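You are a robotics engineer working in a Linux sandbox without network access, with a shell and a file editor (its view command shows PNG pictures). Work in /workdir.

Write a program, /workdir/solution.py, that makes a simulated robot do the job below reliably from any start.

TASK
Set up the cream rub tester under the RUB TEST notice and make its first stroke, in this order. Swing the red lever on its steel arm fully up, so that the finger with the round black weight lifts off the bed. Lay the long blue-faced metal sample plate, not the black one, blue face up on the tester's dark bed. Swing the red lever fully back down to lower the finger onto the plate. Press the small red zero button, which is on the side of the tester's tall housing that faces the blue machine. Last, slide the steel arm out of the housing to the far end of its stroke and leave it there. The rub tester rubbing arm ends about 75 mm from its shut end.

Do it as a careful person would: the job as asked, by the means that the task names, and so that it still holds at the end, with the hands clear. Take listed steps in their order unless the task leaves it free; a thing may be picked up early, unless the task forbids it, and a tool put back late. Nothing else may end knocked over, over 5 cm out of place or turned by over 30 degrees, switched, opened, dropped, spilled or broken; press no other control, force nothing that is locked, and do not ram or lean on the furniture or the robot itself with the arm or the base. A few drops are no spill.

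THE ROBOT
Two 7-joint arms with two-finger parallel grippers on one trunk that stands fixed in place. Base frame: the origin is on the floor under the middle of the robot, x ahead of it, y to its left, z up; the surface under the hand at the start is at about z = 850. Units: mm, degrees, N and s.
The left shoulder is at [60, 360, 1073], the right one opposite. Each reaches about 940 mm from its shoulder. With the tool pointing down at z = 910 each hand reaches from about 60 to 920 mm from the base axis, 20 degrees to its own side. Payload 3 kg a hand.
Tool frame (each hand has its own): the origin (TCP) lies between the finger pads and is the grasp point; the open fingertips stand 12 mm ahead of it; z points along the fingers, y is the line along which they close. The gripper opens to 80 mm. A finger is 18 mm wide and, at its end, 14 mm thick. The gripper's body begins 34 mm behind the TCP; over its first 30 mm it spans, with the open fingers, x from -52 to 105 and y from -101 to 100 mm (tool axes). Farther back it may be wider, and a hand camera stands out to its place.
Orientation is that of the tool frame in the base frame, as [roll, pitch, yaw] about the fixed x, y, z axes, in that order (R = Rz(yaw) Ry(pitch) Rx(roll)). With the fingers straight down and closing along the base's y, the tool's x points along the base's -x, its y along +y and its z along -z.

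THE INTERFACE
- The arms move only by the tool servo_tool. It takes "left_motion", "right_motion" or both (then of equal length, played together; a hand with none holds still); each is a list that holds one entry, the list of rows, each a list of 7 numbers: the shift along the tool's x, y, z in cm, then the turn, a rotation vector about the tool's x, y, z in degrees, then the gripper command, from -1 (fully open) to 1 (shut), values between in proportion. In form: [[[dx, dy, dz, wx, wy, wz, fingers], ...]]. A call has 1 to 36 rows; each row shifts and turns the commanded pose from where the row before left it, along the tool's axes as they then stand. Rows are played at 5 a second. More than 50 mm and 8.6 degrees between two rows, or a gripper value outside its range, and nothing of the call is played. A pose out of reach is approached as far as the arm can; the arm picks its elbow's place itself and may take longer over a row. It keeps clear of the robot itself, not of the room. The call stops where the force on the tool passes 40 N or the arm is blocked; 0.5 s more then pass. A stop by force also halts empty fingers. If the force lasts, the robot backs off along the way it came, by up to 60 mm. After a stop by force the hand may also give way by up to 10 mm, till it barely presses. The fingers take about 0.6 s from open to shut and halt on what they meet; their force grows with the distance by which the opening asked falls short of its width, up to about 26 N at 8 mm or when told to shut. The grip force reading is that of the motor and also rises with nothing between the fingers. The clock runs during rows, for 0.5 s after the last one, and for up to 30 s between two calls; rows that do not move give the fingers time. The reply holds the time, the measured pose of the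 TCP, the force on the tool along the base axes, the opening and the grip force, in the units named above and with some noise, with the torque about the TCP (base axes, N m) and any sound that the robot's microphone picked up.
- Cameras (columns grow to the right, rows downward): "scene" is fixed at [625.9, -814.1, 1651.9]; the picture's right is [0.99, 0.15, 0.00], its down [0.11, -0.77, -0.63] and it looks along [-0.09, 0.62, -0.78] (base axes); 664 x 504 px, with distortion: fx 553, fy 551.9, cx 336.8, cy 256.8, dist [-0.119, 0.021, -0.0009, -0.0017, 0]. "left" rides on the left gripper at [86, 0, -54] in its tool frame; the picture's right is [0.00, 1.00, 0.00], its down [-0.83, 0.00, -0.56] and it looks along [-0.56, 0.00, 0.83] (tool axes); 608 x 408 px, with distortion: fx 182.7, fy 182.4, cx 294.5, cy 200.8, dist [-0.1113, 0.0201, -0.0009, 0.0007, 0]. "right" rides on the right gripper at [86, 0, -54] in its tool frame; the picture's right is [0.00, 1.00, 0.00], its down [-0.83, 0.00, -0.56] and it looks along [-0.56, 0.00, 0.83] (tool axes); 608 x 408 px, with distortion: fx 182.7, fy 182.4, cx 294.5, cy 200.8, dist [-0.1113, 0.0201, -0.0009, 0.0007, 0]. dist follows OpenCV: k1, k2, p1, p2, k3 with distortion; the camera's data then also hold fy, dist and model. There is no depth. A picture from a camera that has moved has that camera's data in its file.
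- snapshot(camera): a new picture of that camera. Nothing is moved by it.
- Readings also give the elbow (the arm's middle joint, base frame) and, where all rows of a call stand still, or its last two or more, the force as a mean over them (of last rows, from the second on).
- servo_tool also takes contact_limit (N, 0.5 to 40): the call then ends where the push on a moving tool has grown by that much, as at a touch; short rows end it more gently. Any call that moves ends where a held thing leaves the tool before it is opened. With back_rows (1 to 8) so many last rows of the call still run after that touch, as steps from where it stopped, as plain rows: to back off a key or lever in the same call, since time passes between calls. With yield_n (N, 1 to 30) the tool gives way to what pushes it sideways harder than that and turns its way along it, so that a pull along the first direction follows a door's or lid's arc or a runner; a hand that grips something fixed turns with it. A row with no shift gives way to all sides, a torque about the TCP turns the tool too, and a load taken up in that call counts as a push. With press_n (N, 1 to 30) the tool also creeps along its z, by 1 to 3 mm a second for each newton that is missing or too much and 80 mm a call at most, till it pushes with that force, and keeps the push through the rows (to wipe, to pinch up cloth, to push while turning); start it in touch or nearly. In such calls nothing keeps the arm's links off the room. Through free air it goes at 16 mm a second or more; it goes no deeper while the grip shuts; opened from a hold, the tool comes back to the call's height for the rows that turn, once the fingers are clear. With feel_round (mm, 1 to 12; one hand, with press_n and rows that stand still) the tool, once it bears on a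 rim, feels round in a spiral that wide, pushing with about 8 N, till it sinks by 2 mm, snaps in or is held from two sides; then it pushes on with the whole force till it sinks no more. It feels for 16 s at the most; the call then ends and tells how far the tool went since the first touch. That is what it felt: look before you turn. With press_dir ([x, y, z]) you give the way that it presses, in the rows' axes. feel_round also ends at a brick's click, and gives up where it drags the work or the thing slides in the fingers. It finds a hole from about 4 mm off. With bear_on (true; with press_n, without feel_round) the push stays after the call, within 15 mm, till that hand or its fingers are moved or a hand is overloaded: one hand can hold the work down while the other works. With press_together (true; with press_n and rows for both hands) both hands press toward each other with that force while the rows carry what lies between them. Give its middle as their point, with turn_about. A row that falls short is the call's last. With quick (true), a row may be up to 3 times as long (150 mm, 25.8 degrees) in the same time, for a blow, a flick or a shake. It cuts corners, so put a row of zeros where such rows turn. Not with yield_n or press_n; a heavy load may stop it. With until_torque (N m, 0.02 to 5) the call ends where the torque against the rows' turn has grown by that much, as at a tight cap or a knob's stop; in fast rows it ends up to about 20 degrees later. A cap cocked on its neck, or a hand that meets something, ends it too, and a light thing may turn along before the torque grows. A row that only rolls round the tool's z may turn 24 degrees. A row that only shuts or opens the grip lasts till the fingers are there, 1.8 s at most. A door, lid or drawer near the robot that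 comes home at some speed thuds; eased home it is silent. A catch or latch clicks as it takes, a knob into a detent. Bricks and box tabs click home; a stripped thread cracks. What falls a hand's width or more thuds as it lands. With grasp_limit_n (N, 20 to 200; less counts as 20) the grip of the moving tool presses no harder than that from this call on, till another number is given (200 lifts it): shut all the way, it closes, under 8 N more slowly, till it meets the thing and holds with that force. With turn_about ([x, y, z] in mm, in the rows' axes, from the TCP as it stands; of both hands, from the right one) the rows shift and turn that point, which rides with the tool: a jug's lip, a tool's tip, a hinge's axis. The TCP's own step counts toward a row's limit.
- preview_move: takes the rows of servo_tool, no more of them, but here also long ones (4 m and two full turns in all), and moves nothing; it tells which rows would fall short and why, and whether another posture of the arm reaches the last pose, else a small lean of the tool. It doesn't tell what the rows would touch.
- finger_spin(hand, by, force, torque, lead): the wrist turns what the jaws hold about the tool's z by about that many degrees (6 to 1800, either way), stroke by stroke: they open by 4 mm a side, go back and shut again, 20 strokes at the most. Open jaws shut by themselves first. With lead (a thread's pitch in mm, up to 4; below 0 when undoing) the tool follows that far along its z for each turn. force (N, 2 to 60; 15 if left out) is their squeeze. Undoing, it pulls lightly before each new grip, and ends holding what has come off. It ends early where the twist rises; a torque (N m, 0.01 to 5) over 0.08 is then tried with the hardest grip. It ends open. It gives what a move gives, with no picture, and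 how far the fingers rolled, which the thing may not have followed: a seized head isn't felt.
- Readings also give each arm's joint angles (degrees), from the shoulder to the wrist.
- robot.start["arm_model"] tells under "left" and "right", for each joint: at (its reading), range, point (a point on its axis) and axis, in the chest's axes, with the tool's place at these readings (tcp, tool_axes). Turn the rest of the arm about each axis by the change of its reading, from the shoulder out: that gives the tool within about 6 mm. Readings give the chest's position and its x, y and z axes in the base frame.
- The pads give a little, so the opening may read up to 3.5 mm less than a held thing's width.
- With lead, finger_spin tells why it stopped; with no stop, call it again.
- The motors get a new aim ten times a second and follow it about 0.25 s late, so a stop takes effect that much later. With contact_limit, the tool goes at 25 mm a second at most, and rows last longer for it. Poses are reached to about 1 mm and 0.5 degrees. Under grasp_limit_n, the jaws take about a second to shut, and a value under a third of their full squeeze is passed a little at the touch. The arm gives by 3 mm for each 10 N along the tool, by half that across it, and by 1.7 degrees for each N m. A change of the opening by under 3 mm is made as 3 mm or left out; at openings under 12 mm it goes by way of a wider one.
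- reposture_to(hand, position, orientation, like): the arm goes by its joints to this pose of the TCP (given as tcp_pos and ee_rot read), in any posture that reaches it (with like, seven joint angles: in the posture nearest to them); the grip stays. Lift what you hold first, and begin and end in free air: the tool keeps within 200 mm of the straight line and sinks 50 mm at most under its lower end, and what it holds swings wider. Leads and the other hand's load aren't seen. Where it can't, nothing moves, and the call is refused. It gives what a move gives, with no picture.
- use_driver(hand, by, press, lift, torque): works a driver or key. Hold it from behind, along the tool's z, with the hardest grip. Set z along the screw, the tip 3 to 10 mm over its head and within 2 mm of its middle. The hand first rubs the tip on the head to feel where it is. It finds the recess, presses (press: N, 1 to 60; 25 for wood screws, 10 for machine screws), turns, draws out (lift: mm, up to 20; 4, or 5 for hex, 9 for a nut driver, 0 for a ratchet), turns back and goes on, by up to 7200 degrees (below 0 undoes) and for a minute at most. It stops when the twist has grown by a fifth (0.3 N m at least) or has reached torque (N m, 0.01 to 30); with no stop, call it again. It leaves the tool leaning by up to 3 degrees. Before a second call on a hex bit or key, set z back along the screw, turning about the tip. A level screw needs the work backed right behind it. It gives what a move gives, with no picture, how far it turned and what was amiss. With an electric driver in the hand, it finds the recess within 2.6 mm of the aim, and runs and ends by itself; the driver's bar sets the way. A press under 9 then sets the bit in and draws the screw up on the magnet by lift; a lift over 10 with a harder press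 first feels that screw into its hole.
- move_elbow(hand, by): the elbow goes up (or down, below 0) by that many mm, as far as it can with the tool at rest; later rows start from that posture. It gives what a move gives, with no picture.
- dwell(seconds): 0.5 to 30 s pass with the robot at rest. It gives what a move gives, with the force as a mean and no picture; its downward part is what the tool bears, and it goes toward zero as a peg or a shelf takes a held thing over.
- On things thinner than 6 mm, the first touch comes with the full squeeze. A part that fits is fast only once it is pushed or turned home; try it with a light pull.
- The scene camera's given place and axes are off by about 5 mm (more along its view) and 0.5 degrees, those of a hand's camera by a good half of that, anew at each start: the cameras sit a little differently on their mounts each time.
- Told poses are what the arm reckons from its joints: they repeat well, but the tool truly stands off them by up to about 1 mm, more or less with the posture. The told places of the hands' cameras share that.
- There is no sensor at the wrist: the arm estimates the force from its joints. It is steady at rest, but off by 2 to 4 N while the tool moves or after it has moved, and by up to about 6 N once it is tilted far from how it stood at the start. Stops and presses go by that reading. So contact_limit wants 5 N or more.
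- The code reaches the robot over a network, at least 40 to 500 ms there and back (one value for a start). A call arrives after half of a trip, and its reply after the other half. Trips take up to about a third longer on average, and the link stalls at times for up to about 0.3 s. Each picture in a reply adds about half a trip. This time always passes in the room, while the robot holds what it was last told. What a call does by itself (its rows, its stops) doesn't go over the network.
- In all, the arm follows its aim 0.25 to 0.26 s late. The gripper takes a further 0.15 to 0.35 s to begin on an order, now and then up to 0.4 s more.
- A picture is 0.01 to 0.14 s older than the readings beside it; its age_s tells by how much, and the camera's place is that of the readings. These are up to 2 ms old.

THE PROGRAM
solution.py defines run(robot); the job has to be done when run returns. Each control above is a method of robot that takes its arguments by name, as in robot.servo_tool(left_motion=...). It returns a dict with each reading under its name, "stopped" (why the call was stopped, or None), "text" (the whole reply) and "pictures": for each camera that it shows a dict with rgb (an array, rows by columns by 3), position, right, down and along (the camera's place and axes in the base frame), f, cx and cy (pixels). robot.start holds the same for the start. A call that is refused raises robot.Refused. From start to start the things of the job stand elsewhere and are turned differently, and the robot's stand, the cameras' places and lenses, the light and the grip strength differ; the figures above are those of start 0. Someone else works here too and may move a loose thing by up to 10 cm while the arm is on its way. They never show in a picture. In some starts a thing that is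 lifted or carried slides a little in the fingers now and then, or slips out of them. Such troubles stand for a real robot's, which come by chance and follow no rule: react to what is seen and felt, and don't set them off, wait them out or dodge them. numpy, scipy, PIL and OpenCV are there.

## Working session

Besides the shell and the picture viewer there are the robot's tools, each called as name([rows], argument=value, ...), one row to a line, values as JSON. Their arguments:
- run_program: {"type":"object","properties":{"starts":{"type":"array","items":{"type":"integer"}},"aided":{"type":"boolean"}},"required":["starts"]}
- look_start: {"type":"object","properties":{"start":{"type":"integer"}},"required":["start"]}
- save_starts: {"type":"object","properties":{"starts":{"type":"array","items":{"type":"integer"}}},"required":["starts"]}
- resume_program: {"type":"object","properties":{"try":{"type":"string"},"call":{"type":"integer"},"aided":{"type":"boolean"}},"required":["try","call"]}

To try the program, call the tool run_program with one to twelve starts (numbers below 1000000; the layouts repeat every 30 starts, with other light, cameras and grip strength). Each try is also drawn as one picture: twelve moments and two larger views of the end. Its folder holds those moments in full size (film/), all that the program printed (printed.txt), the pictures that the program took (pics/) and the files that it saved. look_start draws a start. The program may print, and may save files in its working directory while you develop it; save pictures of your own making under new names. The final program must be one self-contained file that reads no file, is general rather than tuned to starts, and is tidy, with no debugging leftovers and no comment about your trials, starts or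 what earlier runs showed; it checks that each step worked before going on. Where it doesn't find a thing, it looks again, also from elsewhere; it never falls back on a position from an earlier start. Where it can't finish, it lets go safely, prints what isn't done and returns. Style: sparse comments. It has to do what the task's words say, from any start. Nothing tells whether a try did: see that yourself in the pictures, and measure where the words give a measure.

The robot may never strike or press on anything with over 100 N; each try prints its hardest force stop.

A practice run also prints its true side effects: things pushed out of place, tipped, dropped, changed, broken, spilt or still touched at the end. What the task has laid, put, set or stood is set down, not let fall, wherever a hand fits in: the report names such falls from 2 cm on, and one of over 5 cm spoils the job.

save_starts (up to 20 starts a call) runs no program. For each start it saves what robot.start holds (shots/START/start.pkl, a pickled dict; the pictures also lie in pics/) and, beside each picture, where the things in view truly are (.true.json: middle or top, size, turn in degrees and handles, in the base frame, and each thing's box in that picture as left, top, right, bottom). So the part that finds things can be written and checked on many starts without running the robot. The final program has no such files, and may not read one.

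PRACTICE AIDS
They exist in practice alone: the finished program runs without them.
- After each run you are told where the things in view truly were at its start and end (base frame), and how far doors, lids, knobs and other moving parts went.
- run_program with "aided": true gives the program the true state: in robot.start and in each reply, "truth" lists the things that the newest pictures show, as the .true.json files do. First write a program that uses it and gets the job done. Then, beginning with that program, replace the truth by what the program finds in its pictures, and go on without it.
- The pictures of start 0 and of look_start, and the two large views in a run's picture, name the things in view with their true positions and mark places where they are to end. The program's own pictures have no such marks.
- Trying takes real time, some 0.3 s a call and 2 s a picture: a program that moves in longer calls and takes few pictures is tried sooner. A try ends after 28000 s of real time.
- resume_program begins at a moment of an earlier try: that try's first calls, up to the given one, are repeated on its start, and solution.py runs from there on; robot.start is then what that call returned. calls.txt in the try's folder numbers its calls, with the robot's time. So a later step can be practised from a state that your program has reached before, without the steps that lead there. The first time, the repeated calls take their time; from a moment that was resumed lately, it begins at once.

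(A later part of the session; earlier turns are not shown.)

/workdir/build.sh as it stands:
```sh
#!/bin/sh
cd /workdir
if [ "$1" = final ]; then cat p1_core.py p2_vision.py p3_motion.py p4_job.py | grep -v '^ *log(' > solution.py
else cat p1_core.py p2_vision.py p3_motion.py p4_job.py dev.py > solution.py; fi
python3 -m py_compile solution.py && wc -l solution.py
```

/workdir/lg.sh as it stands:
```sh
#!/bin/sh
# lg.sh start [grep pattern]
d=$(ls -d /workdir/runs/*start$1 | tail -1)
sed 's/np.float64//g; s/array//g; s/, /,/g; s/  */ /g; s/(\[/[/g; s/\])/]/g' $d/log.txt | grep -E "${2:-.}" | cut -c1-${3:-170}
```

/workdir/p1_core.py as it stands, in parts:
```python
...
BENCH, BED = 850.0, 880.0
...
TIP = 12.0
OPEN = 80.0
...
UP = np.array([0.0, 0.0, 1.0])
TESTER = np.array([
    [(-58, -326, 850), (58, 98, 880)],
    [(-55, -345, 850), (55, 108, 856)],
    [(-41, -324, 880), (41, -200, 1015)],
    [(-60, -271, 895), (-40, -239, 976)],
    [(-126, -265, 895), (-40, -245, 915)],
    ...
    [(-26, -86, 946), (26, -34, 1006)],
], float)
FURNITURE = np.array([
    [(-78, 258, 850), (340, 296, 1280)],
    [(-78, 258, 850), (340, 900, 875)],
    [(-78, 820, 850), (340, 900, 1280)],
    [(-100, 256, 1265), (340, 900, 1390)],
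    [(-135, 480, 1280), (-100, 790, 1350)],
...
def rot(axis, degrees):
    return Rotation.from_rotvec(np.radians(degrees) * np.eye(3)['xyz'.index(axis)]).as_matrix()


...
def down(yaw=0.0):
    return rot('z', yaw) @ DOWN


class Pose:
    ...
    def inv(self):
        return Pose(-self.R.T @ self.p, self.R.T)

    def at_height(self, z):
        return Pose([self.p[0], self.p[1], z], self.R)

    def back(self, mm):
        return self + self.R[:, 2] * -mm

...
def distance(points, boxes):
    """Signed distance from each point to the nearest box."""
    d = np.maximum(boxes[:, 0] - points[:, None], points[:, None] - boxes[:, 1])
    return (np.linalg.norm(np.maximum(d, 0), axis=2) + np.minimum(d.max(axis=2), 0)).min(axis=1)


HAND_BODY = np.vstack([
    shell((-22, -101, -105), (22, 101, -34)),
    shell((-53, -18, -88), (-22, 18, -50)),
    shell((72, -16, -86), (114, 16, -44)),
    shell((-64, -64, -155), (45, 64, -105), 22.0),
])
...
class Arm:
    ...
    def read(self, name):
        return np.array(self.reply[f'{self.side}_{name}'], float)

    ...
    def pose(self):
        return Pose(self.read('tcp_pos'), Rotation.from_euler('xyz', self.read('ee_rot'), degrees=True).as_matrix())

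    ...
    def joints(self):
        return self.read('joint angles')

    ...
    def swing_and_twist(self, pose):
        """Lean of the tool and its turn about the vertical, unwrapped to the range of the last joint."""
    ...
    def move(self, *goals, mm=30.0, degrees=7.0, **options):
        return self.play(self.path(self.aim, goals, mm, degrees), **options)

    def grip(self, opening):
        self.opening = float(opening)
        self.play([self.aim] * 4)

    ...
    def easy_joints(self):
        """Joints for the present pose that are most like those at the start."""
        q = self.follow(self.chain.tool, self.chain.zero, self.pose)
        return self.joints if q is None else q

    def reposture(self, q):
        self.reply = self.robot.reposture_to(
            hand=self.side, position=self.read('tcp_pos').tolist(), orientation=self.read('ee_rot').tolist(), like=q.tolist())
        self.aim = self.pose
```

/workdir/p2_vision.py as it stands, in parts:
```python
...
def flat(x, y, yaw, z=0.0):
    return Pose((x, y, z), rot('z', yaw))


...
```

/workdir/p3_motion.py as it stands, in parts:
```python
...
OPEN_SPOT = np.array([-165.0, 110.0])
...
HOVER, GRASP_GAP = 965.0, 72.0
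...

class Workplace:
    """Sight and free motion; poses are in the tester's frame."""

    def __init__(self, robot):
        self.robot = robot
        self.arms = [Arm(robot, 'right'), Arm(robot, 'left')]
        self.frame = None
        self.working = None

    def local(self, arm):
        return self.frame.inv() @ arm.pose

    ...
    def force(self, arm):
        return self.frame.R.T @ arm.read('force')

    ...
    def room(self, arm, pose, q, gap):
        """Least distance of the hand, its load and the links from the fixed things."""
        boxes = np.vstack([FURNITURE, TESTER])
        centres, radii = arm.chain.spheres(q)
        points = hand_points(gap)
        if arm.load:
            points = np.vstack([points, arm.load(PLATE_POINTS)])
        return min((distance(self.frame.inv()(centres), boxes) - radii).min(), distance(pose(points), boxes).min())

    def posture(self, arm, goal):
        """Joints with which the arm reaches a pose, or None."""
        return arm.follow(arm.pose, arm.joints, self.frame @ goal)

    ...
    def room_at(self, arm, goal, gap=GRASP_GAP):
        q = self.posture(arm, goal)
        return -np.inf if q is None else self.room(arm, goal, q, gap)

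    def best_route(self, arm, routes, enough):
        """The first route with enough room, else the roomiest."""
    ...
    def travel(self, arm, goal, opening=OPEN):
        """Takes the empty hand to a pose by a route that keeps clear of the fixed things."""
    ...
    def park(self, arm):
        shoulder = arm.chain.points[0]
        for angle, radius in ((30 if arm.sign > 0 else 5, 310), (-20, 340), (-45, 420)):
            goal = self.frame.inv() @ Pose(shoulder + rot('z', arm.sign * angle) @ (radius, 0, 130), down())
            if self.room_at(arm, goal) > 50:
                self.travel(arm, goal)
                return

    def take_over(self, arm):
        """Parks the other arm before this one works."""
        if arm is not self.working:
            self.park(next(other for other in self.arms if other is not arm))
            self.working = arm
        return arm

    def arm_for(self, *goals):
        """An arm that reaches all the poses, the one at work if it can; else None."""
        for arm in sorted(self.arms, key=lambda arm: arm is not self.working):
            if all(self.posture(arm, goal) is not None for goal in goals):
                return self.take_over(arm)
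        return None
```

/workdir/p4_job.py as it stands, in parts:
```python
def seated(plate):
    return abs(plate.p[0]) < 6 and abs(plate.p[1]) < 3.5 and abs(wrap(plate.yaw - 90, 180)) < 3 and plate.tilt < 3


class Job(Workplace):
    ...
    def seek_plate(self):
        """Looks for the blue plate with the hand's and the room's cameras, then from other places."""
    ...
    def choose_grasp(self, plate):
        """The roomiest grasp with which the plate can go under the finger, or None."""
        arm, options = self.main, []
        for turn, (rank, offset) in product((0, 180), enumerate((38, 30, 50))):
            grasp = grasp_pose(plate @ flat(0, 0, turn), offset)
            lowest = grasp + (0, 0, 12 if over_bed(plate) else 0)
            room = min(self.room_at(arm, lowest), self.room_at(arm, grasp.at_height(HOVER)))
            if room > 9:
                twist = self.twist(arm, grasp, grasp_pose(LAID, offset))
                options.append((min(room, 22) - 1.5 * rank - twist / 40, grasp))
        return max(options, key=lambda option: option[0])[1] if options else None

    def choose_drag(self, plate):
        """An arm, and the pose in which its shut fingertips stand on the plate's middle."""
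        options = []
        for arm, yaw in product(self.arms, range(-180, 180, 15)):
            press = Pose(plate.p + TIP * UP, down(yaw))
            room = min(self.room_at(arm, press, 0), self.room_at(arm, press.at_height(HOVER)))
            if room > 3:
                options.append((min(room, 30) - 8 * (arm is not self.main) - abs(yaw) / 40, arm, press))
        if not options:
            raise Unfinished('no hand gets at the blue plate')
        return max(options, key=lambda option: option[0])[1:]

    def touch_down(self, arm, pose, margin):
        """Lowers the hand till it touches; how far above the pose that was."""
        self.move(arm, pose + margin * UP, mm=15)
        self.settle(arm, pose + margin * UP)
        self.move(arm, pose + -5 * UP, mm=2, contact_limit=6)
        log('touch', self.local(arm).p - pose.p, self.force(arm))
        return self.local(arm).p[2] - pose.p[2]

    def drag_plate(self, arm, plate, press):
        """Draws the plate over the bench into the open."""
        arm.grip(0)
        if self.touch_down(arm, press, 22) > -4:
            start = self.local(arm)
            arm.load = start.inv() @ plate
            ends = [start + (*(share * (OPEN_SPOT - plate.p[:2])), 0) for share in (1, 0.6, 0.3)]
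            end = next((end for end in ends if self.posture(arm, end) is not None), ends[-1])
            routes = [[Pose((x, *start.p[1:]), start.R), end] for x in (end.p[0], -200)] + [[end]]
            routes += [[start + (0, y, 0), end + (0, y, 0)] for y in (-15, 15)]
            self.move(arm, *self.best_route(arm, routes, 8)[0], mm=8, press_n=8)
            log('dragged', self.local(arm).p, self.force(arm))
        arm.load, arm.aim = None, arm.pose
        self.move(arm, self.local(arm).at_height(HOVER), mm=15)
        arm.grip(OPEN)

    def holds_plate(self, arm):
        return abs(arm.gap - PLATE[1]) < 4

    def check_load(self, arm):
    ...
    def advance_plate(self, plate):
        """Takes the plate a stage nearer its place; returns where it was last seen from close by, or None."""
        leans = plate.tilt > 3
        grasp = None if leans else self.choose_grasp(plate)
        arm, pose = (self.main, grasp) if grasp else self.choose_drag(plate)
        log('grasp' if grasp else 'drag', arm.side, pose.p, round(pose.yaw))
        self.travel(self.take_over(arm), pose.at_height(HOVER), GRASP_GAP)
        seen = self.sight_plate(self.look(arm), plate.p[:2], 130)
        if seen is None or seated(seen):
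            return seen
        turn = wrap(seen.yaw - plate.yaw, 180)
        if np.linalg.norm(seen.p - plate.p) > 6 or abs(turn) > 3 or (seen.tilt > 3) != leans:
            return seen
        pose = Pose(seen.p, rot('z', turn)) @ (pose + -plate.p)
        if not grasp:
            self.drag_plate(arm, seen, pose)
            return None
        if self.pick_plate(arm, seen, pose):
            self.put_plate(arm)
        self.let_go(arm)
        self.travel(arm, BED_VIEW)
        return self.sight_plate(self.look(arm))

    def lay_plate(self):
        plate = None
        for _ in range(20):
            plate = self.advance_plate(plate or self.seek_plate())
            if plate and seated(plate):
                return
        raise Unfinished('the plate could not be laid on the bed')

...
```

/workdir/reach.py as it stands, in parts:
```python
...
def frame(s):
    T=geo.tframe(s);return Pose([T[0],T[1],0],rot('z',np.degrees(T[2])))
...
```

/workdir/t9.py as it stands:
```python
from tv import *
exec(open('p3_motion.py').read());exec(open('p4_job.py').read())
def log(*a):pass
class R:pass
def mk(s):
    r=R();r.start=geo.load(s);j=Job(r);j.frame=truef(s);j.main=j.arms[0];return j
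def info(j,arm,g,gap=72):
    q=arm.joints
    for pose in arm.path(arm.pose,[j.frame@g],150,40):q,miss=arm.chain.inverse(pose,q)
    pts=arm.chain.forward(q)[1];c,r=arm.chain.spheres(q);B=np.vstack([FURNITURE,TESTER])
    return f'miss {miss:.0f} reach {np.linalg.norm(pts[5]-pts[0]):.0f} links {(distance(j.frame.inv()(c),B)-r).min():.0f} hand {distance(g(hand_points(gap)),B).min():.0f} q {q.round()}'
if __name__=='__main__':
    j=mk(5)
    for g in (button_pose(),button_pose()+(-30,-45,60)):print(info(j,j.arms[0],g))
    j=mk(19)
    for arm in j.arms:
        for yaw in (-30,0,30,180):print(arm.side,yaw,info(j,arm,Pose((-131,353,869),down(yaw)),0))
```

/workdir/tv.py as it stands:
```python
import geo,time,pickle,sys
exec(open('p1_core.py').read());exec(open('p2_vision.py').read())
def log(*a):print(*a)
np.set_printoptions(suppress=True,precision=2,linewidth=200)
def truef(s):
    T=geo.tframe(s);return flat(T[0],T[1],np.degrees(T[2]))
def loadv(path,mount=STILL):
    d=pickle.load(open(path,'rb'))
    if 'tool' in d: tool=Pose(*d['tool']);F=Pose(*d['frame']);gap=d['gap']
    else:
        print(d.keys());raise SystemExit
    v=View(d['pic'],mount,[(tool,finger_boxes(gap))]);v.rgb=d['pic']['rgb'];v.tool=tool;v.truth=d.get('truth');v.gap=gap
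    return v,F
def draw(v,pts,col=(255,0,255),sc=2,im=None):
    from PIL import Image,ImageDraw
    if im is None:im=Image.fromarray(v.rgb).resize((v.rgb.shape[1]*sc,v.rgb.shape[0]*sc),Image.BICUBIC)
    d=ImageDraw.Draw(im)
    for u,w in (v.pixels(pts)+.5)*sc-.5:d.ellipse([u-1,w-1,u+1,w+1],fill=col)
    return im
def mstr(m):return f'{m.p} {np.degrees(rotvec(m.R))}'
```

```bash
cd /workdir && cat > ed.py <<'E'
def sub(f,a,b):
    s=open(f).read();assert s.count(a)==1,(f,a,s.count(a));open(f,'w').write(s.replace(a,b))
def between(f,a,b,new):
    s=open(f).read();i=s.index(a);k=s.index(b,i);open(f,'w').write(s[:i]+new+s[k:])
E
python3 - <<'E'
from ed import *
sub('p1_core.py',"""], float)


class Unfinished""","""], float)
FIXED = np.vstack([FURNITURE, TESTER])


class Unfinished""")
sub('p3_motion.py',"""        boxes = np.vstack([FURNITURE, TESTER])
        centres""","""        centres""")
sub('p3_motion.py',"""        return min((distance(self.frame.inv()(centres), boxes) - radii).min(), distance(pose(points), boxes).min())
""","""        links = distance(self.frame.inv()(centres), FIXED) - radii
        return min(links.min(), distance(pose(points), FIXED).min(), pose(HAND_BODY)[:, 2].min() - BENCH - 10)
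""")
sub('p3_motion.py','''class Workplace:''','''def drag_pose(spot, R):
    """The shut fingertips stand on a spot."""
    tip = np.array([(x, y, TIP) for x in (-9, 9) for y in (-14, 14)]) @ R.T
    return Pose(spot - tip[tip[:, 2] < tip[:, 2].min() + 1].mean(axis=0), R)


def hover(pose):
    return pose.back(HOVER - pose.p[2])


class Workplace:''')
sub('p3_motion.py',"""            if self.room_at(arm, goal) > 50:
                self.travel(arm, goal)
                return
""","""            if self.room_at(arm, goal) > 50:
                return self.travel(arm, goal)
        return False

    def unwind(self, arm, limit=50):
        \"\"\"Wide turns of the tool wind the shoulder up; this undoes it, in free air.\"\"\"
        log('wound', arm.side, arm.joints.round(), arm.easy_joints().round())
        if np.abs(arm.joints - arm.easy_joints()).max() > limit and self.park(arm):
            arm.reposture(arm.easy_joints())
            log(' unwound', arm.joints.round(), self.local(arm).p, arm.reply['stopped'])
""")
between('p3_motion.py','        for arm in sorted(self.arms, key','        return None\n',"""        for arm in sorted(self.arms, key=lambda arm: arm is not self.working):
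            if any(self.posture(arm, goal) is None for goal in goals):
                self.unwind(arm, 10)
            if all(self.posture(arm, goal) is not None for goal in goals):
                return self.take_over(arm)
""")
between('p4_job.py','    def choose_drag','    def touch_down','''    def choose_drag(self, plate):
        """An arm and a pose to drag the plate with; near a wall the hand stands off the middle and leans away."""
        ways = np.array([rot('z', angle)[:, 0] for angle in range(0, 360, 15)])
        away = ways[np.argmax(distance(plate.p + 30 * ways + 90 * UP, FIXED))]
        outer = plate(np.clip(60 * away @ plate.R, (-45, -14, 0), (45, 14, 0)))
        options = []
        for spot, lean in ((plate.p, 0), (outer, 0), (outer, 14), (outer, 28)):
            leaning = Rotation.from_rotvec(np.radians(lean) * np.cross(UP, away)).as_matrix()
            for arm, yaw in product(self.arms, range(-180, 180, 15)):
                press = drag_pose(spot, leaning @ down(yaw))
                above = self.room_at(arm, hover(press))
                if above > 3:
                    room = min(above, self.room_at(arm, press, 0), 20)
                    options.append((room - 5 * (arm is not self.main) - abs(yaw) / 40, room, arm, press))
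            if any(option[1] > 12 for option in options):
                break
        if not options:
            raise Unfinished('no hand gets near the blue plate')
        return max(options, key=lambda option: option[0])[2:]

''')
between('p4_job.py','    def drag_plate','    def holds_plate','''    def drag_plate(self, arm, plate, press):
        """Draws the plate over the bench into the open."""
        if self.room_at(arm, press, 0) < -3:
            raise Unfinished('no hand gets at the blue plate')
        arm.grip(0)
        if self.touch_down(arm, press, 22) > -4:
            start = self.local(arm)
            arm.load = start.inv() @ plate
            ends = [start + (*(share * (OPEN_SPOT - plate.p[:2])), 0) for share in (1, 0.6, 0.3)]
            end = next((end for end in ends if self.posture(arm, end) is not None), ends[-1])
            routes = [[end]] + [[Pose((x, *start.p[1:]), start.R), end] for x in (end.p[0], -200)]
            routes += [[start + (0, y, 0), end + (0, y, 0)] for y in (-15, 15)]
            self.move(arm, *self.best_route(arm, routes, 8)[0], mm=8, press_n=8, press_dir=(-UP @ start.R).tolist())
            log('dragged', self.local(arm).p, self.force(arm))
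        arm.load, arm.aim = None, arm.pose
        self.move(arm, hover(self.local(arm)), mm=15)
        arm.grip(OPEN)

''')
sub('p4_job.py',"self.room_at(arm, grasp.at_height(HOVER))","self.room_at(arm, hover(grasp))")
sub('p4_job.py',"self.travel(self.take_over(arm), pose.at_height(HOVER), GRASP_GAP)","self.travel(self.take_over(arm), hover(pose), GRASP_GAP)")
sub('p4_job.py',"""            plate = self.advance_plate(plate or self.seek_plate())
            if plate and seated(plate):
""","""            plate = self.advance_plate(plate or self.seek_plate())
            self.unwind(self.working)
            if plate and seated(plate):
""")
sub('p4_job.py',"log('grasp' if grasp else 'drag', arm.side, pose.p, round(pose.yaw))","log('grasp' if grasp else 'drag', arm.side, pose.p, round(pose.yaw), 'lean', round(180 - pose.tilt))")
E
cat > t11.py <<'E'
from t9 import *
import time
for s in (19,2,3):
    j=mk(s)
    if s==3:j.main=j.arms[1]
    for P in ((-131,353,96),(-108,353,90),(-108,300,90),(-108,450,90),(-150,450,0),(-50,228,0),(20,228,0),(-50,200,20),(-88,0,90),(-120,0,90),(-88,-150,90),(-184,313,86)):
        t=time.time();pl=flat(*P,857)
        g=j.choose_grasp(pl)
        try:
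            arm,p=j.choose_drag(pl);print(s,P,'grasp' if g else '',arm.side,p.p.round(),'yaw',round(arm.swing_and_twist(j.frame@p)[1]-j.frame.yaw),'lean',round(180-p.tilt),'room',round(j.room_at(arm,p,0)),round(time.time()-t,1))
        except Unfinished as e:print(s,P,e)
E
time python3 t11.py
```

```text
19 (-131, 353, 96)  right [-149.  387.  869.] yaw -75 lean 0 room 28 0.6
19 (-108, 353, 90)  left [-116.  371.  872.] yaw 0 lean 14 room 25 0.9
19 (-108, 300, 90)  right [-117.  306.  875.] yaw 195 lean 28 room 12 1.2
19 (-108, 450, 90)  left [-116.  450.  871.] yaw 0 lean 14 room 26 1.0
19 (-150, 450, 0)  left [-150.  450.  869.] yaw 0 lean 0 room 43 0.5
19 (-50, 228, 0)  right [-58. 221. 875.] yaw 60 lean 28 room 3 1.0
19 (20, 228, 0)  right [ 20. 220. 871.] yaw 90 lean 14 room -1 1.0
19 (-50, 200, 20)  right [-64. 180. 869.] yaw 90 lean 0 room 14 0.4
19 (-88, 0, 90)  right [-88.   0. 869.] yaw 180 lean 0 room 17 0.3
19 (-120, 0, 90)  right [-120.    0.  869.] yaw 0 lean 0 room 30 0.4
19 (-88, -150, 90)  right [ -91. -142.  872.] yaw -30 lean 14 room 5 1.1
19 (-184, 313, 86) grasp right [-184.  313.  869.] yaw 0 lean 0 room 28 0.4
2 (-131, 353, 96)  right [-149.  387.  869.] yaw 0 lean 0 room 19 1.2
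2 (-108, 353, 90)  right [-111.  376.  873.] yaw -90 lean 14 room 17 1.8
2 (-108, 300, 90)  right [-117.  306.  875.] yaw 195 lean 28 room 12 2.2
2 (-108, 450, 90)  right [-116.  450.  871.] yaw 0 lean 14 room 24 1.9
2 (-150, 450, 0) grasp right [-150.  450.  869.] yaw 0 lean 0 room 23 0.7
2 (-50, 228, 0)  right [-58. 221. 875.] yaw 60 lean 28 room 3 2.6
2 (20, 228, 0)  right [  9. 219. 873.] yaw 75 lean 28 room -7 2.9
2 (-50, 200, 20)  right [-64. 180. 869.] yaw 90 lean 0 room 14 1.3
2 (-88, 0, 90)  right [-88.   0. 869.] yaw 180 lean 0 room 17 0.7
2 (-120, 0, 90)  right [-120.    0.  869.] yaw 0 lean 0 room 30 0.8
2 (-88, -150, 90)  right [ -91. -142.  872.] yaw -30 lean 14 room 5 3.1
2 (-184, 313, 86) grasp right [-184.  313.  869.] yaw 0 lean 0 room 42 0.7
3 (-131, 353, 96)  left [-131.  353.  869.] yaw -30 lean 0 room 11 1.9
3 (-108, 353, 90) no hand gets near the blue plate
3 (-108, 300, 90) no hand gets near the blue plate
3 (-108, 450, 90) no hand gets near the blue plate
3 (-150, 450, 0)  left [-150.  450.  869.] yaw 0 lean 0 room 43 0.6
3 (-50, 228, 0)  left [-39. 219. 873.] yaw 105 lean 28 room -7 1.5
3 (20, 228, 0)  left [ 31. 219. 873.] yaw 105 lean 28 room -7 1.8
3 (-50, 200, 20)  left [-57. 187. 875.] yaw -60 lean 28 room 12 1.5
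3 (-88, 0, 90)  left [-88.   0. 869.] yaw -180 lean 0 room 17 0.3
3 (-120, 0, 90)  left [-120.    0.  869.] yaw 0 lean 0 room 30 0.3
3 (-88, -150, 90)  left [ -91. -142.  872.] yaw -30 lean 14 room 5 1.3
3 (-184, 313, 86)  right [-195.  325.  872.] yaw 165 lean 28 room 31 1.6
real	0m45.076s
user	0m44.922s
sys	0m0.248s
```

```bash
cd /workdir && ./build.sh
```

```text
1072 solution.py
```

run_program(starts=[35,49,33,38,44,51])

```text
start 35: the program ran to its end; ended at 468 s after 346 calls; force stops 80, the hardest at 124 N; side effects: none; picture: runs/015_start35/film.png
truly, at the start (base frame, mm): rub tester lift lever middle [627.0, -538.0, 936.0], turned to -0.0 degrees (shut 0.0, open 50.0); rub sample plate middle [460.0, -97.0, 853.0], turned -94.0 degrees; rub tester bed top [645.0, -410.0, 880.0], turned -90.0 degrees; rub tester zero button middle [645.0, -728.0, 970.0], slid to -0.0 (shut 0.0, open 4.0); rub tester rubbing arm middle [645.0, -585.0, 935.0], slid to 0.0 (shut 0.0, open 85.0); shade card middle [445.0, 90.0, 852.0], turned -90.0 degrees; rub tester crank middle [570.0, -665.0, 923.0], turned to 0.0 degrees (shut 0.0, open 360.0); shade card middle [445.0, 230.0, 852.0], turned -90.0 degrees; rub tester weighted finger middle [645.0, -470.0, 966.0], slid to -0.0 (shut 0.0, open 20.0); rub sample plate middle [425.0, -681.0, 853.0], turned -90.0 degrees
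truly, at the end (base frame, mm): rub tester lift lever middle [627.0, -529.0, 958.0], turned to 47.3 degrees (shut 0.0, open 50.0); rub sample plate middle [472.0, -87.0, 853.0], turned -96.0 degrees; rub tester zero button middle [645.0, -728.0, 970.0], slid to -0.0 (shut 0.0, open 4.0); rub tester rubbing arm middle [645.0, -585.0, 935.0], slid to -0.0 (shut 0.0, open 85.0); rub tester weighted finger middle [645.0, -470.0, 984.0], slid to 18.9 (shut 0.0, open 20.0); shade card middle [445.0, 90.0, 852.0], turned -90.0 degrees; shade card middle [445.0, 230.0, 852.0], turned -90.0 degrees
truly, parts that move: rub tester lift lever turns from 0 (shut) to 50 (open) degrees: -0 at the start, -0 to 50 on the way, 47.3 at the end; rub tester zero button slides from 0 (shut) to 4 (open) mm: -0 at the start, -0 to -0 on the way, -0 at the end; rub tester rubbing arm slides from 0 (shut) to 85 (open) mm: 0 at the start, 0 to 3.5 on the way, -0 at the end; rub tester crank turns from 0 (shut) to 360 (open) degrees: 0 at the start, 0 to 0 on the way, 0 at the end; rub tester weighted finger slides from 0 (shut) to 20 (open) mm: -0 at the start, -0 to 20 on the way, 18.9 at the end; thickness gauge lift lever turns from 0 (shut) to 45 (open) degrees: -0 at the start, -0 to -0 on the way, -0 at the end; hinge cycler power switch turns from 0 (shut) to 90 (open) degrees: 0 at the start, 0 to 0 on the way, 0 at the end
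Stopped: the plate could not be laid on the bed. Not done: lay the blue plate on the bed; swing the lever down; press the zero button; slide the steel arm out

start 49: the program ran to its end; ended at 207 s after 124 calls; force stops 0; side effects: none; picture: runs/015_start49/film.png
truly, at the start (base frame, mm): rub tester lift lever middle [627.0, -238.0, 936.0], turned to -0.0 degrees (shut 0.0, open 50.0); rub sample plate middle [441.0, 223.0, 853.0], turned 96.0 degrees; rub tester bed top [645.0, -110.0, 880.0], turned -90.0 degrees; rub tester zero button middle [645.0, -428.0, 970.0], slid to -0.0 (shut 0.0, open 4.0); rub tester rubbing arm middle [645.0, -285.0, 935.0], slid to 0.0 (shut 0.0, open 85.0); rub tester crank middle [570.0, -365.0, 923.0], turned to 0.0 degrees (shut 0.0, open 360.0); rub tester weighted finger middle [645.0, -170.0, 966.0], slid to -0.0 (shut 0.0, open 20.0); rub sample plate middle [425.0, -205.0, 853.0], turned -90.0 degrees; hinge cycler power switch middle [553.0, -680.0, 905.0], turned to 0.0 degrees (shut 0.0, open 90.0)
truly, at the end (base frame, mm): rub tester lift lever middle [627.0, -161.0, 936.0], turned to 0.0 degrees (shut 0.0, open 50.0); rub sample plate middle [644.0, -111.0, 883.0], turned -90.0 degrees; rub tester bed top [645.0, -110.0, 880.0], turned -90.0 degrees; rub tester zero button middle [645.0, -428.0, 970.0], slid to -0.0 (shut 0.0, open 4.0); rub tester rubbing arm middle [645.0, -207.0, 935.0], slid to 77.8 (shut 0.0, open 85.0); rub tester crank middle [570.0, -365.0, 923.0], turned to 0.0 degrees (shut 0.0, open 360.0); shade card middle [445.0, 530.0, 852.0], turned -90.0 degrees; shade card middle [445.0, 390.0, 852.0], turned -90.0 degrees; rub sample plate middle [425.0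, -205.0, 853.0], turned -90.0 degrees
truly, parts that move: rub tester lift lever turns from 0 (shut) to 50 (open) degrees: -0 at the start, -0 to 50 on the way, 0 at the end; rub tester zero button slides from 0 (shut) to 4 (open) mm: -0 at the start, -0 to 4 on the way, -0 at the end; rub tester rubbing arm slides from 0 (shut) to 85 (open) mm: 0 at the start, 0 to 77.8 on the way, 77.8 at the end; rub tester crank turns from 0 (shut) to 360 (open) degrees: 0 at the start, 0 to 0 on the way, 0 at the end; rub tester weighted finger slides from 0 (shut) to 20 (open) mm: -0 at the start, -0 to 20 on the way, 6.6 at the end; hinge cycler power switch turns from 0 (shut) to 90 (open) degrees: 0 at the start, 0 to 0 on the way, 0 at the end; hinge cycler flex button slides from 0 (shut) to 4 (open) mm: -0 at the start, -0 to -0 on the way, -0 at the end; hinge cycler guard turns from 0 (shut) to 85 (open) degrees: -0 at the start, -0 to -0 on the way, -0 at the end
Done.

start 33: the program ran to its end; ended at 181 s after 107 calls; force stops 0; side effects: none; picture: runs/015_start33/film.png
truly, at the start (base frame, mm): rub tester lift lever middle [683.0, 275.0, 936.0], turned to -0.0 degrees (shut 0.0, open 50.0); rub sample plate middle [448.0, 331.0, 853.0], turned -130.0 degrees; rub tester bed top [605.0, 378.0, 880.0], turned -45.0 degrees; rub tester rubbing arm middle [728.0, 255.0, 935.0], slid to 0.0 (shut 0.0, open 85.0); rub tester weighted finger middle [647.0, 336.0, 966.0], slid to -0.0 (shut 0.0, open 20.0); rub sample plate middle [660.0, 12.0, 853.0], turned -45.0 degrees; rub tester crank middle [732.0, 145.0, 923.0], turned to 0.0 degrees (shut 0.0, open 360.0); hinge cycler power switch middle [943.0, -89.0, 905.0], turned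 to 0.0 degrees (shut 0.0, open 90.0)
truly, at the end (base frame, mm): rub tester lift lever middle [628.0, 330.0, 936.0], turned to 0.0 degrees (shut 0.0, open 50.0); rub sample plate middle [604.0, 379.0, 883.0], turned 135.0 degrees; rub tester bed top [605.0, 378.0, 880.0], turned -45.0 degrees; rub tester rubbing arm middle [673.0, 310.0, 935.0], slid to 77.8 (shut 0.0, open 85.0); sealed test bag middle [427.0, -436.0, 867.0], turned 135.0 degrees; rub tester weighted finger middle [592.0, 391.0, 972.0], slid to 6.6 (shut 0.0, open 20.0); seal tester lid middle [539.0, -681.0, 990.0], turned to -0.0 degrees (shut 0.0, open 85.0)
truly, parts that move: rub tester lift lever turns from 0 (shut) to 50 (open) degrees: -0 at the start, -0 to 50 on the way, 0 at the end; rub tester rubbing arm slides from 0 (shut) to 85 (open) mm: 0 at the start, 0 to 77.8 on the way, 77.8 at the end; rub tester weighted finger slides from 0 (shut) to 20 (open) mm: -0 at the start, -0 to 20 on the way, 6.6 at the end; rub tester crank turns from 0 (shut) to 360 (open) degrees: 0 at the start, 0 to 0 on the way, 0 at the end; hinge cycler power switch turns from 0 (shut) to 90 (open) degrees: 0 at the start, 0 to 0 on the way, 0 at the end; seal tester lid turns from 0 (shut) to 85 (open) degrees: -0 at the start, -0 to -0 on the way, -0 at the end; hinge cycler flex button slides from 0 (shut) to 4 (open) mm: -0 at the start, -0 to -0 on the way, -0 at the end; hinge cycler guard turns from 0 (shut) to 85 (open) degrees: -0 at the start, -0 to -0 on the way, -0 at the end
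Done.

start 38: the program ran to its end; ended at 222 s after 113 calls; force stops 0; side effects: none; picture: runs/015_start38/film.png
truly, at the start (base frame, mm): rub tester lift lever middle [627.0, -238.0, 936.0], turned to -0.0 degrees (shut 0.0, open 50.0); rub sample plate middle [445.0, 216.0, 853.0], turned 124.0 degrees; rub tester bed top [645.0, -110.0, 880.0], turned -90.0 degrees; rub tester zero button middle [645.0, -428.0, 970.0], slid to -0.0 (shut 0.0, open 4.0); rub tester rubbing arm middle [645.0, -285.0, 935.0], slid to 0.0 (shut 0.0, open 85.0); rub tester crank middle [570.0, -365.0, 923.0], turned to 0.0 degrees (shut 0.0, open 360.0); rub tester weighted finger middle [645.0, -170.0, 966.0], slid to -0.0 (shut 0.0, open 20.0); rub sample plate middle [425.0, -216.0, 853.0], turned -90.0 degrees; hinge cycler power switch middle [553.0, -680.0, 905.0], turned to 0.0 degrees (shut 0.0, open 90.0); knee hinge with blue pads middle [420.0, -735.0, 856.0], turned -90.0 degrees; knee hinge with black pads middle [475.0, -735.0, 856.0], turned -90.0 degrees; hinge cycler flex button middle [557.0, -770.0, 912.0], slid to -0.0 (shut 0.0, open 4.0)
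truly, at the end (base frame, mm): rub tester lift lever middle [627.0, -162.0, 936.0], turned to 0.0 degrees (shut 0.0, open 50.0); rub sample plate middle [643.0, -112.0, 883.0], turned 90.0 degrees; rub tester bed top [645.0, -110.0, 880.0], turned -90.0 degrees; rub tester zero button middle [645.0, -428.0, 970.0], slid to -0.0 (shut 0.0, open 4.0); rub tester rubbing arm middle [645.0, -209.0, 935.0], slid to 76.4 (shut 0.0, open 85.0); rub tester crank middle [570.0, -365.0, 923.0], turned to 0.0 degrees (shut 0.0, open 360.0); shade card middle [445.0, 530.0, 852.0], turned -90.0 degrees; shade card middle [445.0, 390.0, 852.0], turned -90.0 degrees; rub sample plate middle [425.0, -216.0, 853.0], turned -90.0 degrees
truly, parts that move: rub tester lift lever turns from 0 (shut) to 50 (open) degrees: -0 at the start, -0 to 50 on the way, 0 at the end; rub tester zero button slides from 0 (shut) to 4 (open) mm: -0 at the start, -0 to 4 on the way, -0 at the end; rub tester rubbing arm slides from 0 (shut) to 85 (open) mm: 0 at the start, 0 to 76.4 on the way, 76.4 at the end; rub tester crank turns from 0 (shut) to 360 (open) degrees: 0 at the start, 0 to 0 on the way, 0 at the end; rub tester weighted finger slides from 0 (shut) to 20 (open) mm: -0 at the start, -0 to 20 on the way, 6.6 at the end; hinge cycler power switch turns from 0 (shut) to 90 (open) degrees: 0 at the start, 0 to 0 on the way, 0 at the end; hinge cycler flex button slides from 0 (shut) to 4 (open) mm: -0 at the start, -0 to -0 on the way, -0 at the end; hinge cycler guard turns from 0 (shut) to 85 (open) degrees: -0 at the start, -0 to -0 on the way, -0 at the end
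Done.

start 44: the program ran to its end; ended at 205 s after 112 calls; force stops 0; side effects: none; picture: runs/015_start44/film.png
truly, at the start (base frame, mm): rub tester lift lever middle [727.0, -238.0, 936.0], turned to -0.0 degrees (shut 0.0, open 50.0); rub sample plate middle [573.0, 269.0, 853.0], turned 9.0 degrees; rub tester bed top [745.0, -110.0, 880.0], turned -90.0 degrees; rub tester rubbing arm middle [745.0, -285.0, 935.0], slid to 0.0 (shut 0.0, open 85.0); rub tester crank middle [670.0, -365.0, 923.0], turned to 0.0 degrees (shut 0.0, open 360.0); shade booth read button middle [637.0, 410.0, 1335.0], slid to -0.0 (shut 0.0, open 4.0); hinge cycler power switch middle [653.0, -680.0, 905.0], turned to 0.0 degrees (shut 0.0, open 90.0); rub sample plate middle [525.0, -191.0, 853.0], turned -90.0 degrees
truly, at the end (base frame, mm): rub tester lift lever middle [727.0, -163.0, 936.0], turned to 0.0 degrees (shut 0.0, open 50.0); rub sample plate middle [744.0, -108.0, 883.0], turned -90.0 degrees; rub tester bed top [745.0, -110.0, 880.0], turned -90.0 degrees; rub tester rubbing arm middle [745.0, -209.0, 935.0], slid to 75.9 (shut 0.0, open 85.0); shade booth light selector middle [634.0, 530.0, 1325.0], turned to 0.0 degrees (shut 0.0, open 120.0); shade booth read button middle [637.0, 410.0, 1335.0], slid to -0.0 (shut 0.0, open 4.0); shade card middle [545.0, 530.0, 852.0], turned -90.0 degrees; rub tester crank middle [670.0, -365.0, 923.0], turned to 0.0 degrees (shut 0.0, open 360.0); shade card middle [545.0, 390.0, 852.0], turned -90.0 degrees; rub sample plate middle [525.0, -191.0, 853.0], turned -90.0 degrees
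truly, parts that move: rub tester lift lever turns from 0 (shut) to 50 (open) degrees: -0 at the start, -0 to 50 on the way, 0 at the end; rub tester rubbing arm slides from 0 (shut) to 85 (open) mm: 0 at the start, 0 to 75.9 on the way, 75.9 at the end; rub tester crank turns from 0 (shut) to 360 (open) degrees: 0 at the start, 0 to 0 on the way, 0 at the end; shade booth read button slides from 0 (shut) to 4 (open) mm: -0 at the start, -0 to -0 on the way, -0 at the end; hinge cycler power switch turns from 0 (shut) to 90 (open) degrees: 0 at the start, 0 to 0 on the way, 0 at the end; shade booth light selector turns from 0 (shut) to 120 (open) degrees: 0 at the start, 0 to 0 on the way, 0 at the end; rub tester weighted finger slides from 0 (shut) to 20 (open) mm: -0 at the start, -0 to 20 on the way, 6.6 at the end; hinge cycler flex button slides from 0 (shut) to 4 (open) mm: -0 at the start, -0 to -0 on the way, -0 at the end
Done.

start 51: the program ran to its end; ended at 182 s after 111 calls; force stops 0; side effects: none; picture: runs/015_start51/film.png
truly, at the start (base frame, mm): rub tester lift lever middle [727.0, -238.0, 936.0], turned to -0.0 degrees (shut 0.0, open 50.0); rub sample plate middle [563.0, 240.0, 853.0], turned -28.0 degrees; rub tester bed top [745.0, -110.0, 880.0], turned -90.0 degrees; rub tester rubbing arm middle [745.0, -285.0, 935.0], slid to 0.0 (shut 0.0, open 85.0); rub tester crank middle [670.0, -365.0, 923.0], turned to 0.0 degrees (shut 0.0, open 360.0); rub sample plate middle [525.0, -206.0, 853.0], turned -90.0 degrees; rub tester weighted finger middle [745.0, -170.0, 966.0], slid to -0.0 (shut 0.0, open 20.0); hinge cycler power switch middle [653.0, -680.0, 905.0], turned to 0.0 degrees (shut 0.0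, open 90.0)
truly, at the end (base frame, mm): rub tester lift lever middle [727.0, -162.0, 936.0], turned to 0.0 degrees (shut 0.0, open 50.0); rub sample plate middle [744.0, -110.0, 883.0], turned -90.0 degrees; rub tester bed top [745.0, -110.0, 880.0], turned -90.0 degrees; rub tester rubbing arm middle [745.0, -208.0, 935.0], slid to 76.8 (shut 0.0, open 85.0); shade booth light selector middle [634.0, 530.0, 1325.0], turned to 0.0 degrees (shut 0.0, open 120.0); shade booth read button middle [637.0, 410.0, 1335.0], slid to -0.0 (shut 0.0, open 4.0); shade card middle [545.0, 530.0, 852.0], turned -90.0 degrees; rub tester crank middle [670.0, -365.0, 923.0], turned to 0.0 degrees (shut 0.0, open 360.0); rub sample plate middle [525.0, -206.0, 853.0], turned -90.0 degrees; shade card middle [545.0, 390.0, 852.0], turned -90.0 degrees
truly, parts that move: rub tester lift lever turns from 0 (shut) to 50 (open) degrees: -0 at the start, -0 to 50 on the way, 0 at the end; rub tester rubbing arm slides from 0 (shut) to 85 (open) mm: 0 at the start, 0 to 76.8 on the way, 76.8 at the end; rub tester crank turns from 0 (shut) to 360 (open) degrees: 0 at the start, 0 to 0 on the way, 0 at the end; rub tester weighted finger slides from 0 (shut) to 20 (open) mm: -0 at the start, -0 to 20 on the way, 6.6 at the end; hinge cycler power switch turns from 0 (shut) to 90 (open) degrees: 0 at the start, 0 to 0 on the way, 0 at the end; shade booth light selector turns from 0 (shut) to 120 (open) degrees: 0 at the start, 0 to 0 on the way, 0 at the end; shade booth read button slides from 0 (shut) to 4 (open) mm: -0 at the start, -0 to -0 on the way, -0 at the end; hinge cycler flex button slides from 0 (shut) to 4 (open) mm: -0 at the start, -0 to -0 on the way, -0 at the end
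Done.
```

```bash
cd /workdir && ./lg.sh 35 '' 230 | sed -n '/lay the blue/,$p' | head -48
```

```text
== lay the blue plate on the bed 69.8 6.0
look 7 70 [ -50.3 -109.6 1075.3] []
plate 0.9 1.0 [-184.3 320.2 857. ] 85.5 tilt 0.4
 level 1.0 [-184.3 320.2 857.1] 85.6
grasp right [-181.4 358.1 862. ] 86 lean 0
route right [-181. 358. 965.] 3 room 33
settle 3.1 0.4 [ 132. -22. -93. 132. -29. 50. -208.] None
look 8 84 [-181.9 357.9 965. ] []
plate 0.96 1.0 [-183.5 312.5 855.9] 86.2 tilt 0.6
 level 1.0 [-183.5 313.1 857. ] 86.2
wound right [ 132. -24. -93. 133. -31. 50. -206.] [-58. -14. 95. 134. 20. 47. 117.]
grasp right [-181. 351. 862.] 86 lean 0
route right [-181. 351. 965.] 1 room 27
look 9 85 [-181.4 351.3 964.5] []
plate 0.95 1.0 [-183.2 313. 856.2] 86.2 tilt 0.8
 level 1.0 [-183.2 313.4 856.9] 86.2
 stop right stopped in row 8 (right hand): the force on the tool changed by as much as was asked; the [-0.2 -0.6 5.3] [ 0.6 -1.5 0.7]
touch [-0.2 -0.6 0.3] [ 0.6 -1.5 0.7]
look 10 93 [-181.1 350.5 877.7] []
load 1.0 [-37. 0.6 6.1] [ 0.5 -0. 0.1] 54.5
route right [-121. 37. 878.] 1 room -15
 stop right stopped in row 7 (right hand): the force on the tool changed by as much as was asked; the [-0.1 0.5 5. ] [1.3 0.1 1.3]
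route right [ -30. 10. 1060.] 1 room -54
 stop right stopped in row 4 (right hand): the force on the tool passed its limit at 65 N (the reading [-128.1 283.8 -78.9] [ 1.3 -0.3 0.3]
settle 321.2 2.5 [ 119. -42. -84. 133. -49. 62. -204.] stopped in row 4 (right hand): the force on the tool passed its limit at 65 N (the readings are from after the stop); the commanded pose is now the measured one
 stop right stopped in row 3 (right hand): the force on the tool passed its limit at 48 N (the reading [-128.6 277. -77.3] [0.3 0.7 0.2]
settle 315.0 1.5 [ 119. -45. -83. 132. -51. 67. -206.] stopped in row 3 (right hand): the force on the tool passed its limit at 48 N (the readings are from after the stop); the commanded pose is now the measured one
 stop right stopped in row 3 (right hand): the force on the tool passed its limit at 46 N (the reading [-129.7 272.4 -76.3] [1. 0.1 0.2]
settle 311.2 4.6 [ 119. -49. -83. 132. -53. 70. -208.] stopped in row 3 (right hand): the force on the tool passed its limit at 46 N (the readings are from after the stop); the commanded pose is now the measured one
 stop right stopped in row 3 (right hand): the force on the tool passed its limit at 66 N (the reading [-131. 266.3 -75.2] [ 1.3 2.9 -0.4]
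look 11 103 [-159.7 276.9 984.8] []
plate 0.96 1.0 [-182.8 313.6 857.3] 85.8 tilt 0.5
 level 1.0 [-182.8 313.5 857.3] 85.8
wound right [ 119. -52. -82. 132. -55. 74. -211.] [-41. -10. 69. 136. 10. 50. 102.]
drag left [-182.8 313.5 869. ] 180 lean 0
route left [-183. 314. 965.] 1 room 34
 stop left stopped in row 19 (left hand): the force on the tool passed its limit at 124 N (the readin [-22.3 102.7 39. ] [ 0.2 -1.1 0.8]
settle 112.1 0.6 [ 48. -0. -5. 129. 0. 51. 43.] stopped in row 19 (left hand): the force on the tool passed its limit at 124 N (the readings are from after the stop) (hand on the other arm); the commanded pose is now the measured 
 stop left stopped in row 2 (left hand): the force on the tool passed its limit at 40 N (the readings [-21.9 96.2 36.6] [-3.4 0.2 0.4]
settle 105.3 1.9 [ 48. 0. -5. 130. 1. 49. 42.] stopped in row 2 (left hand): the force on the tool passed its limit at 40 N (the readings are from after the stop); the commanded pose is now the measured one
 stop left stopped in row 2 (left hand): the force on the tool passed its limit at 50 N (the readings [-22.3 91.7 34.6] [-1.5 0.5 2.7]
settle 100.6 3.6 [ 48. 0. -5. 131. 3. 46. 41.] stopped in row 2 (left hand): the force on the tool passed its limit at 50 N (the readings are from after the stop) (hand on the other arm); the commanded pose is now the measured one
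 stop left stopped in row 3 (left hand): the force on the tool passed its limit at 52 N (the readings [-21.5 86.3 32.1] [-5.4 2.4 3.3]
look 12 112 [-203.9 399.9 997.1] []
plate 0.94 1.0 [-182.1 312.1 852.9] 85.0 tilt 1.6
 level 1.0 [-184.1 313.2 856.3] 85.4
 stop left stopped in row 3 (left hand): the force on the tool passed its limit at 46 N (the readings [-20.4 82. 101.2] [-7.3 5. 4. ]
settle 131.9 8.2 [ 48. 0. -4. 133. 5. 39. 41.] stopped in row 3 (left hand): the force on the tool passed its limit at 46 N (the readings are from after the stop) (hand on the other arm); the commanded pose is now the measured one
```

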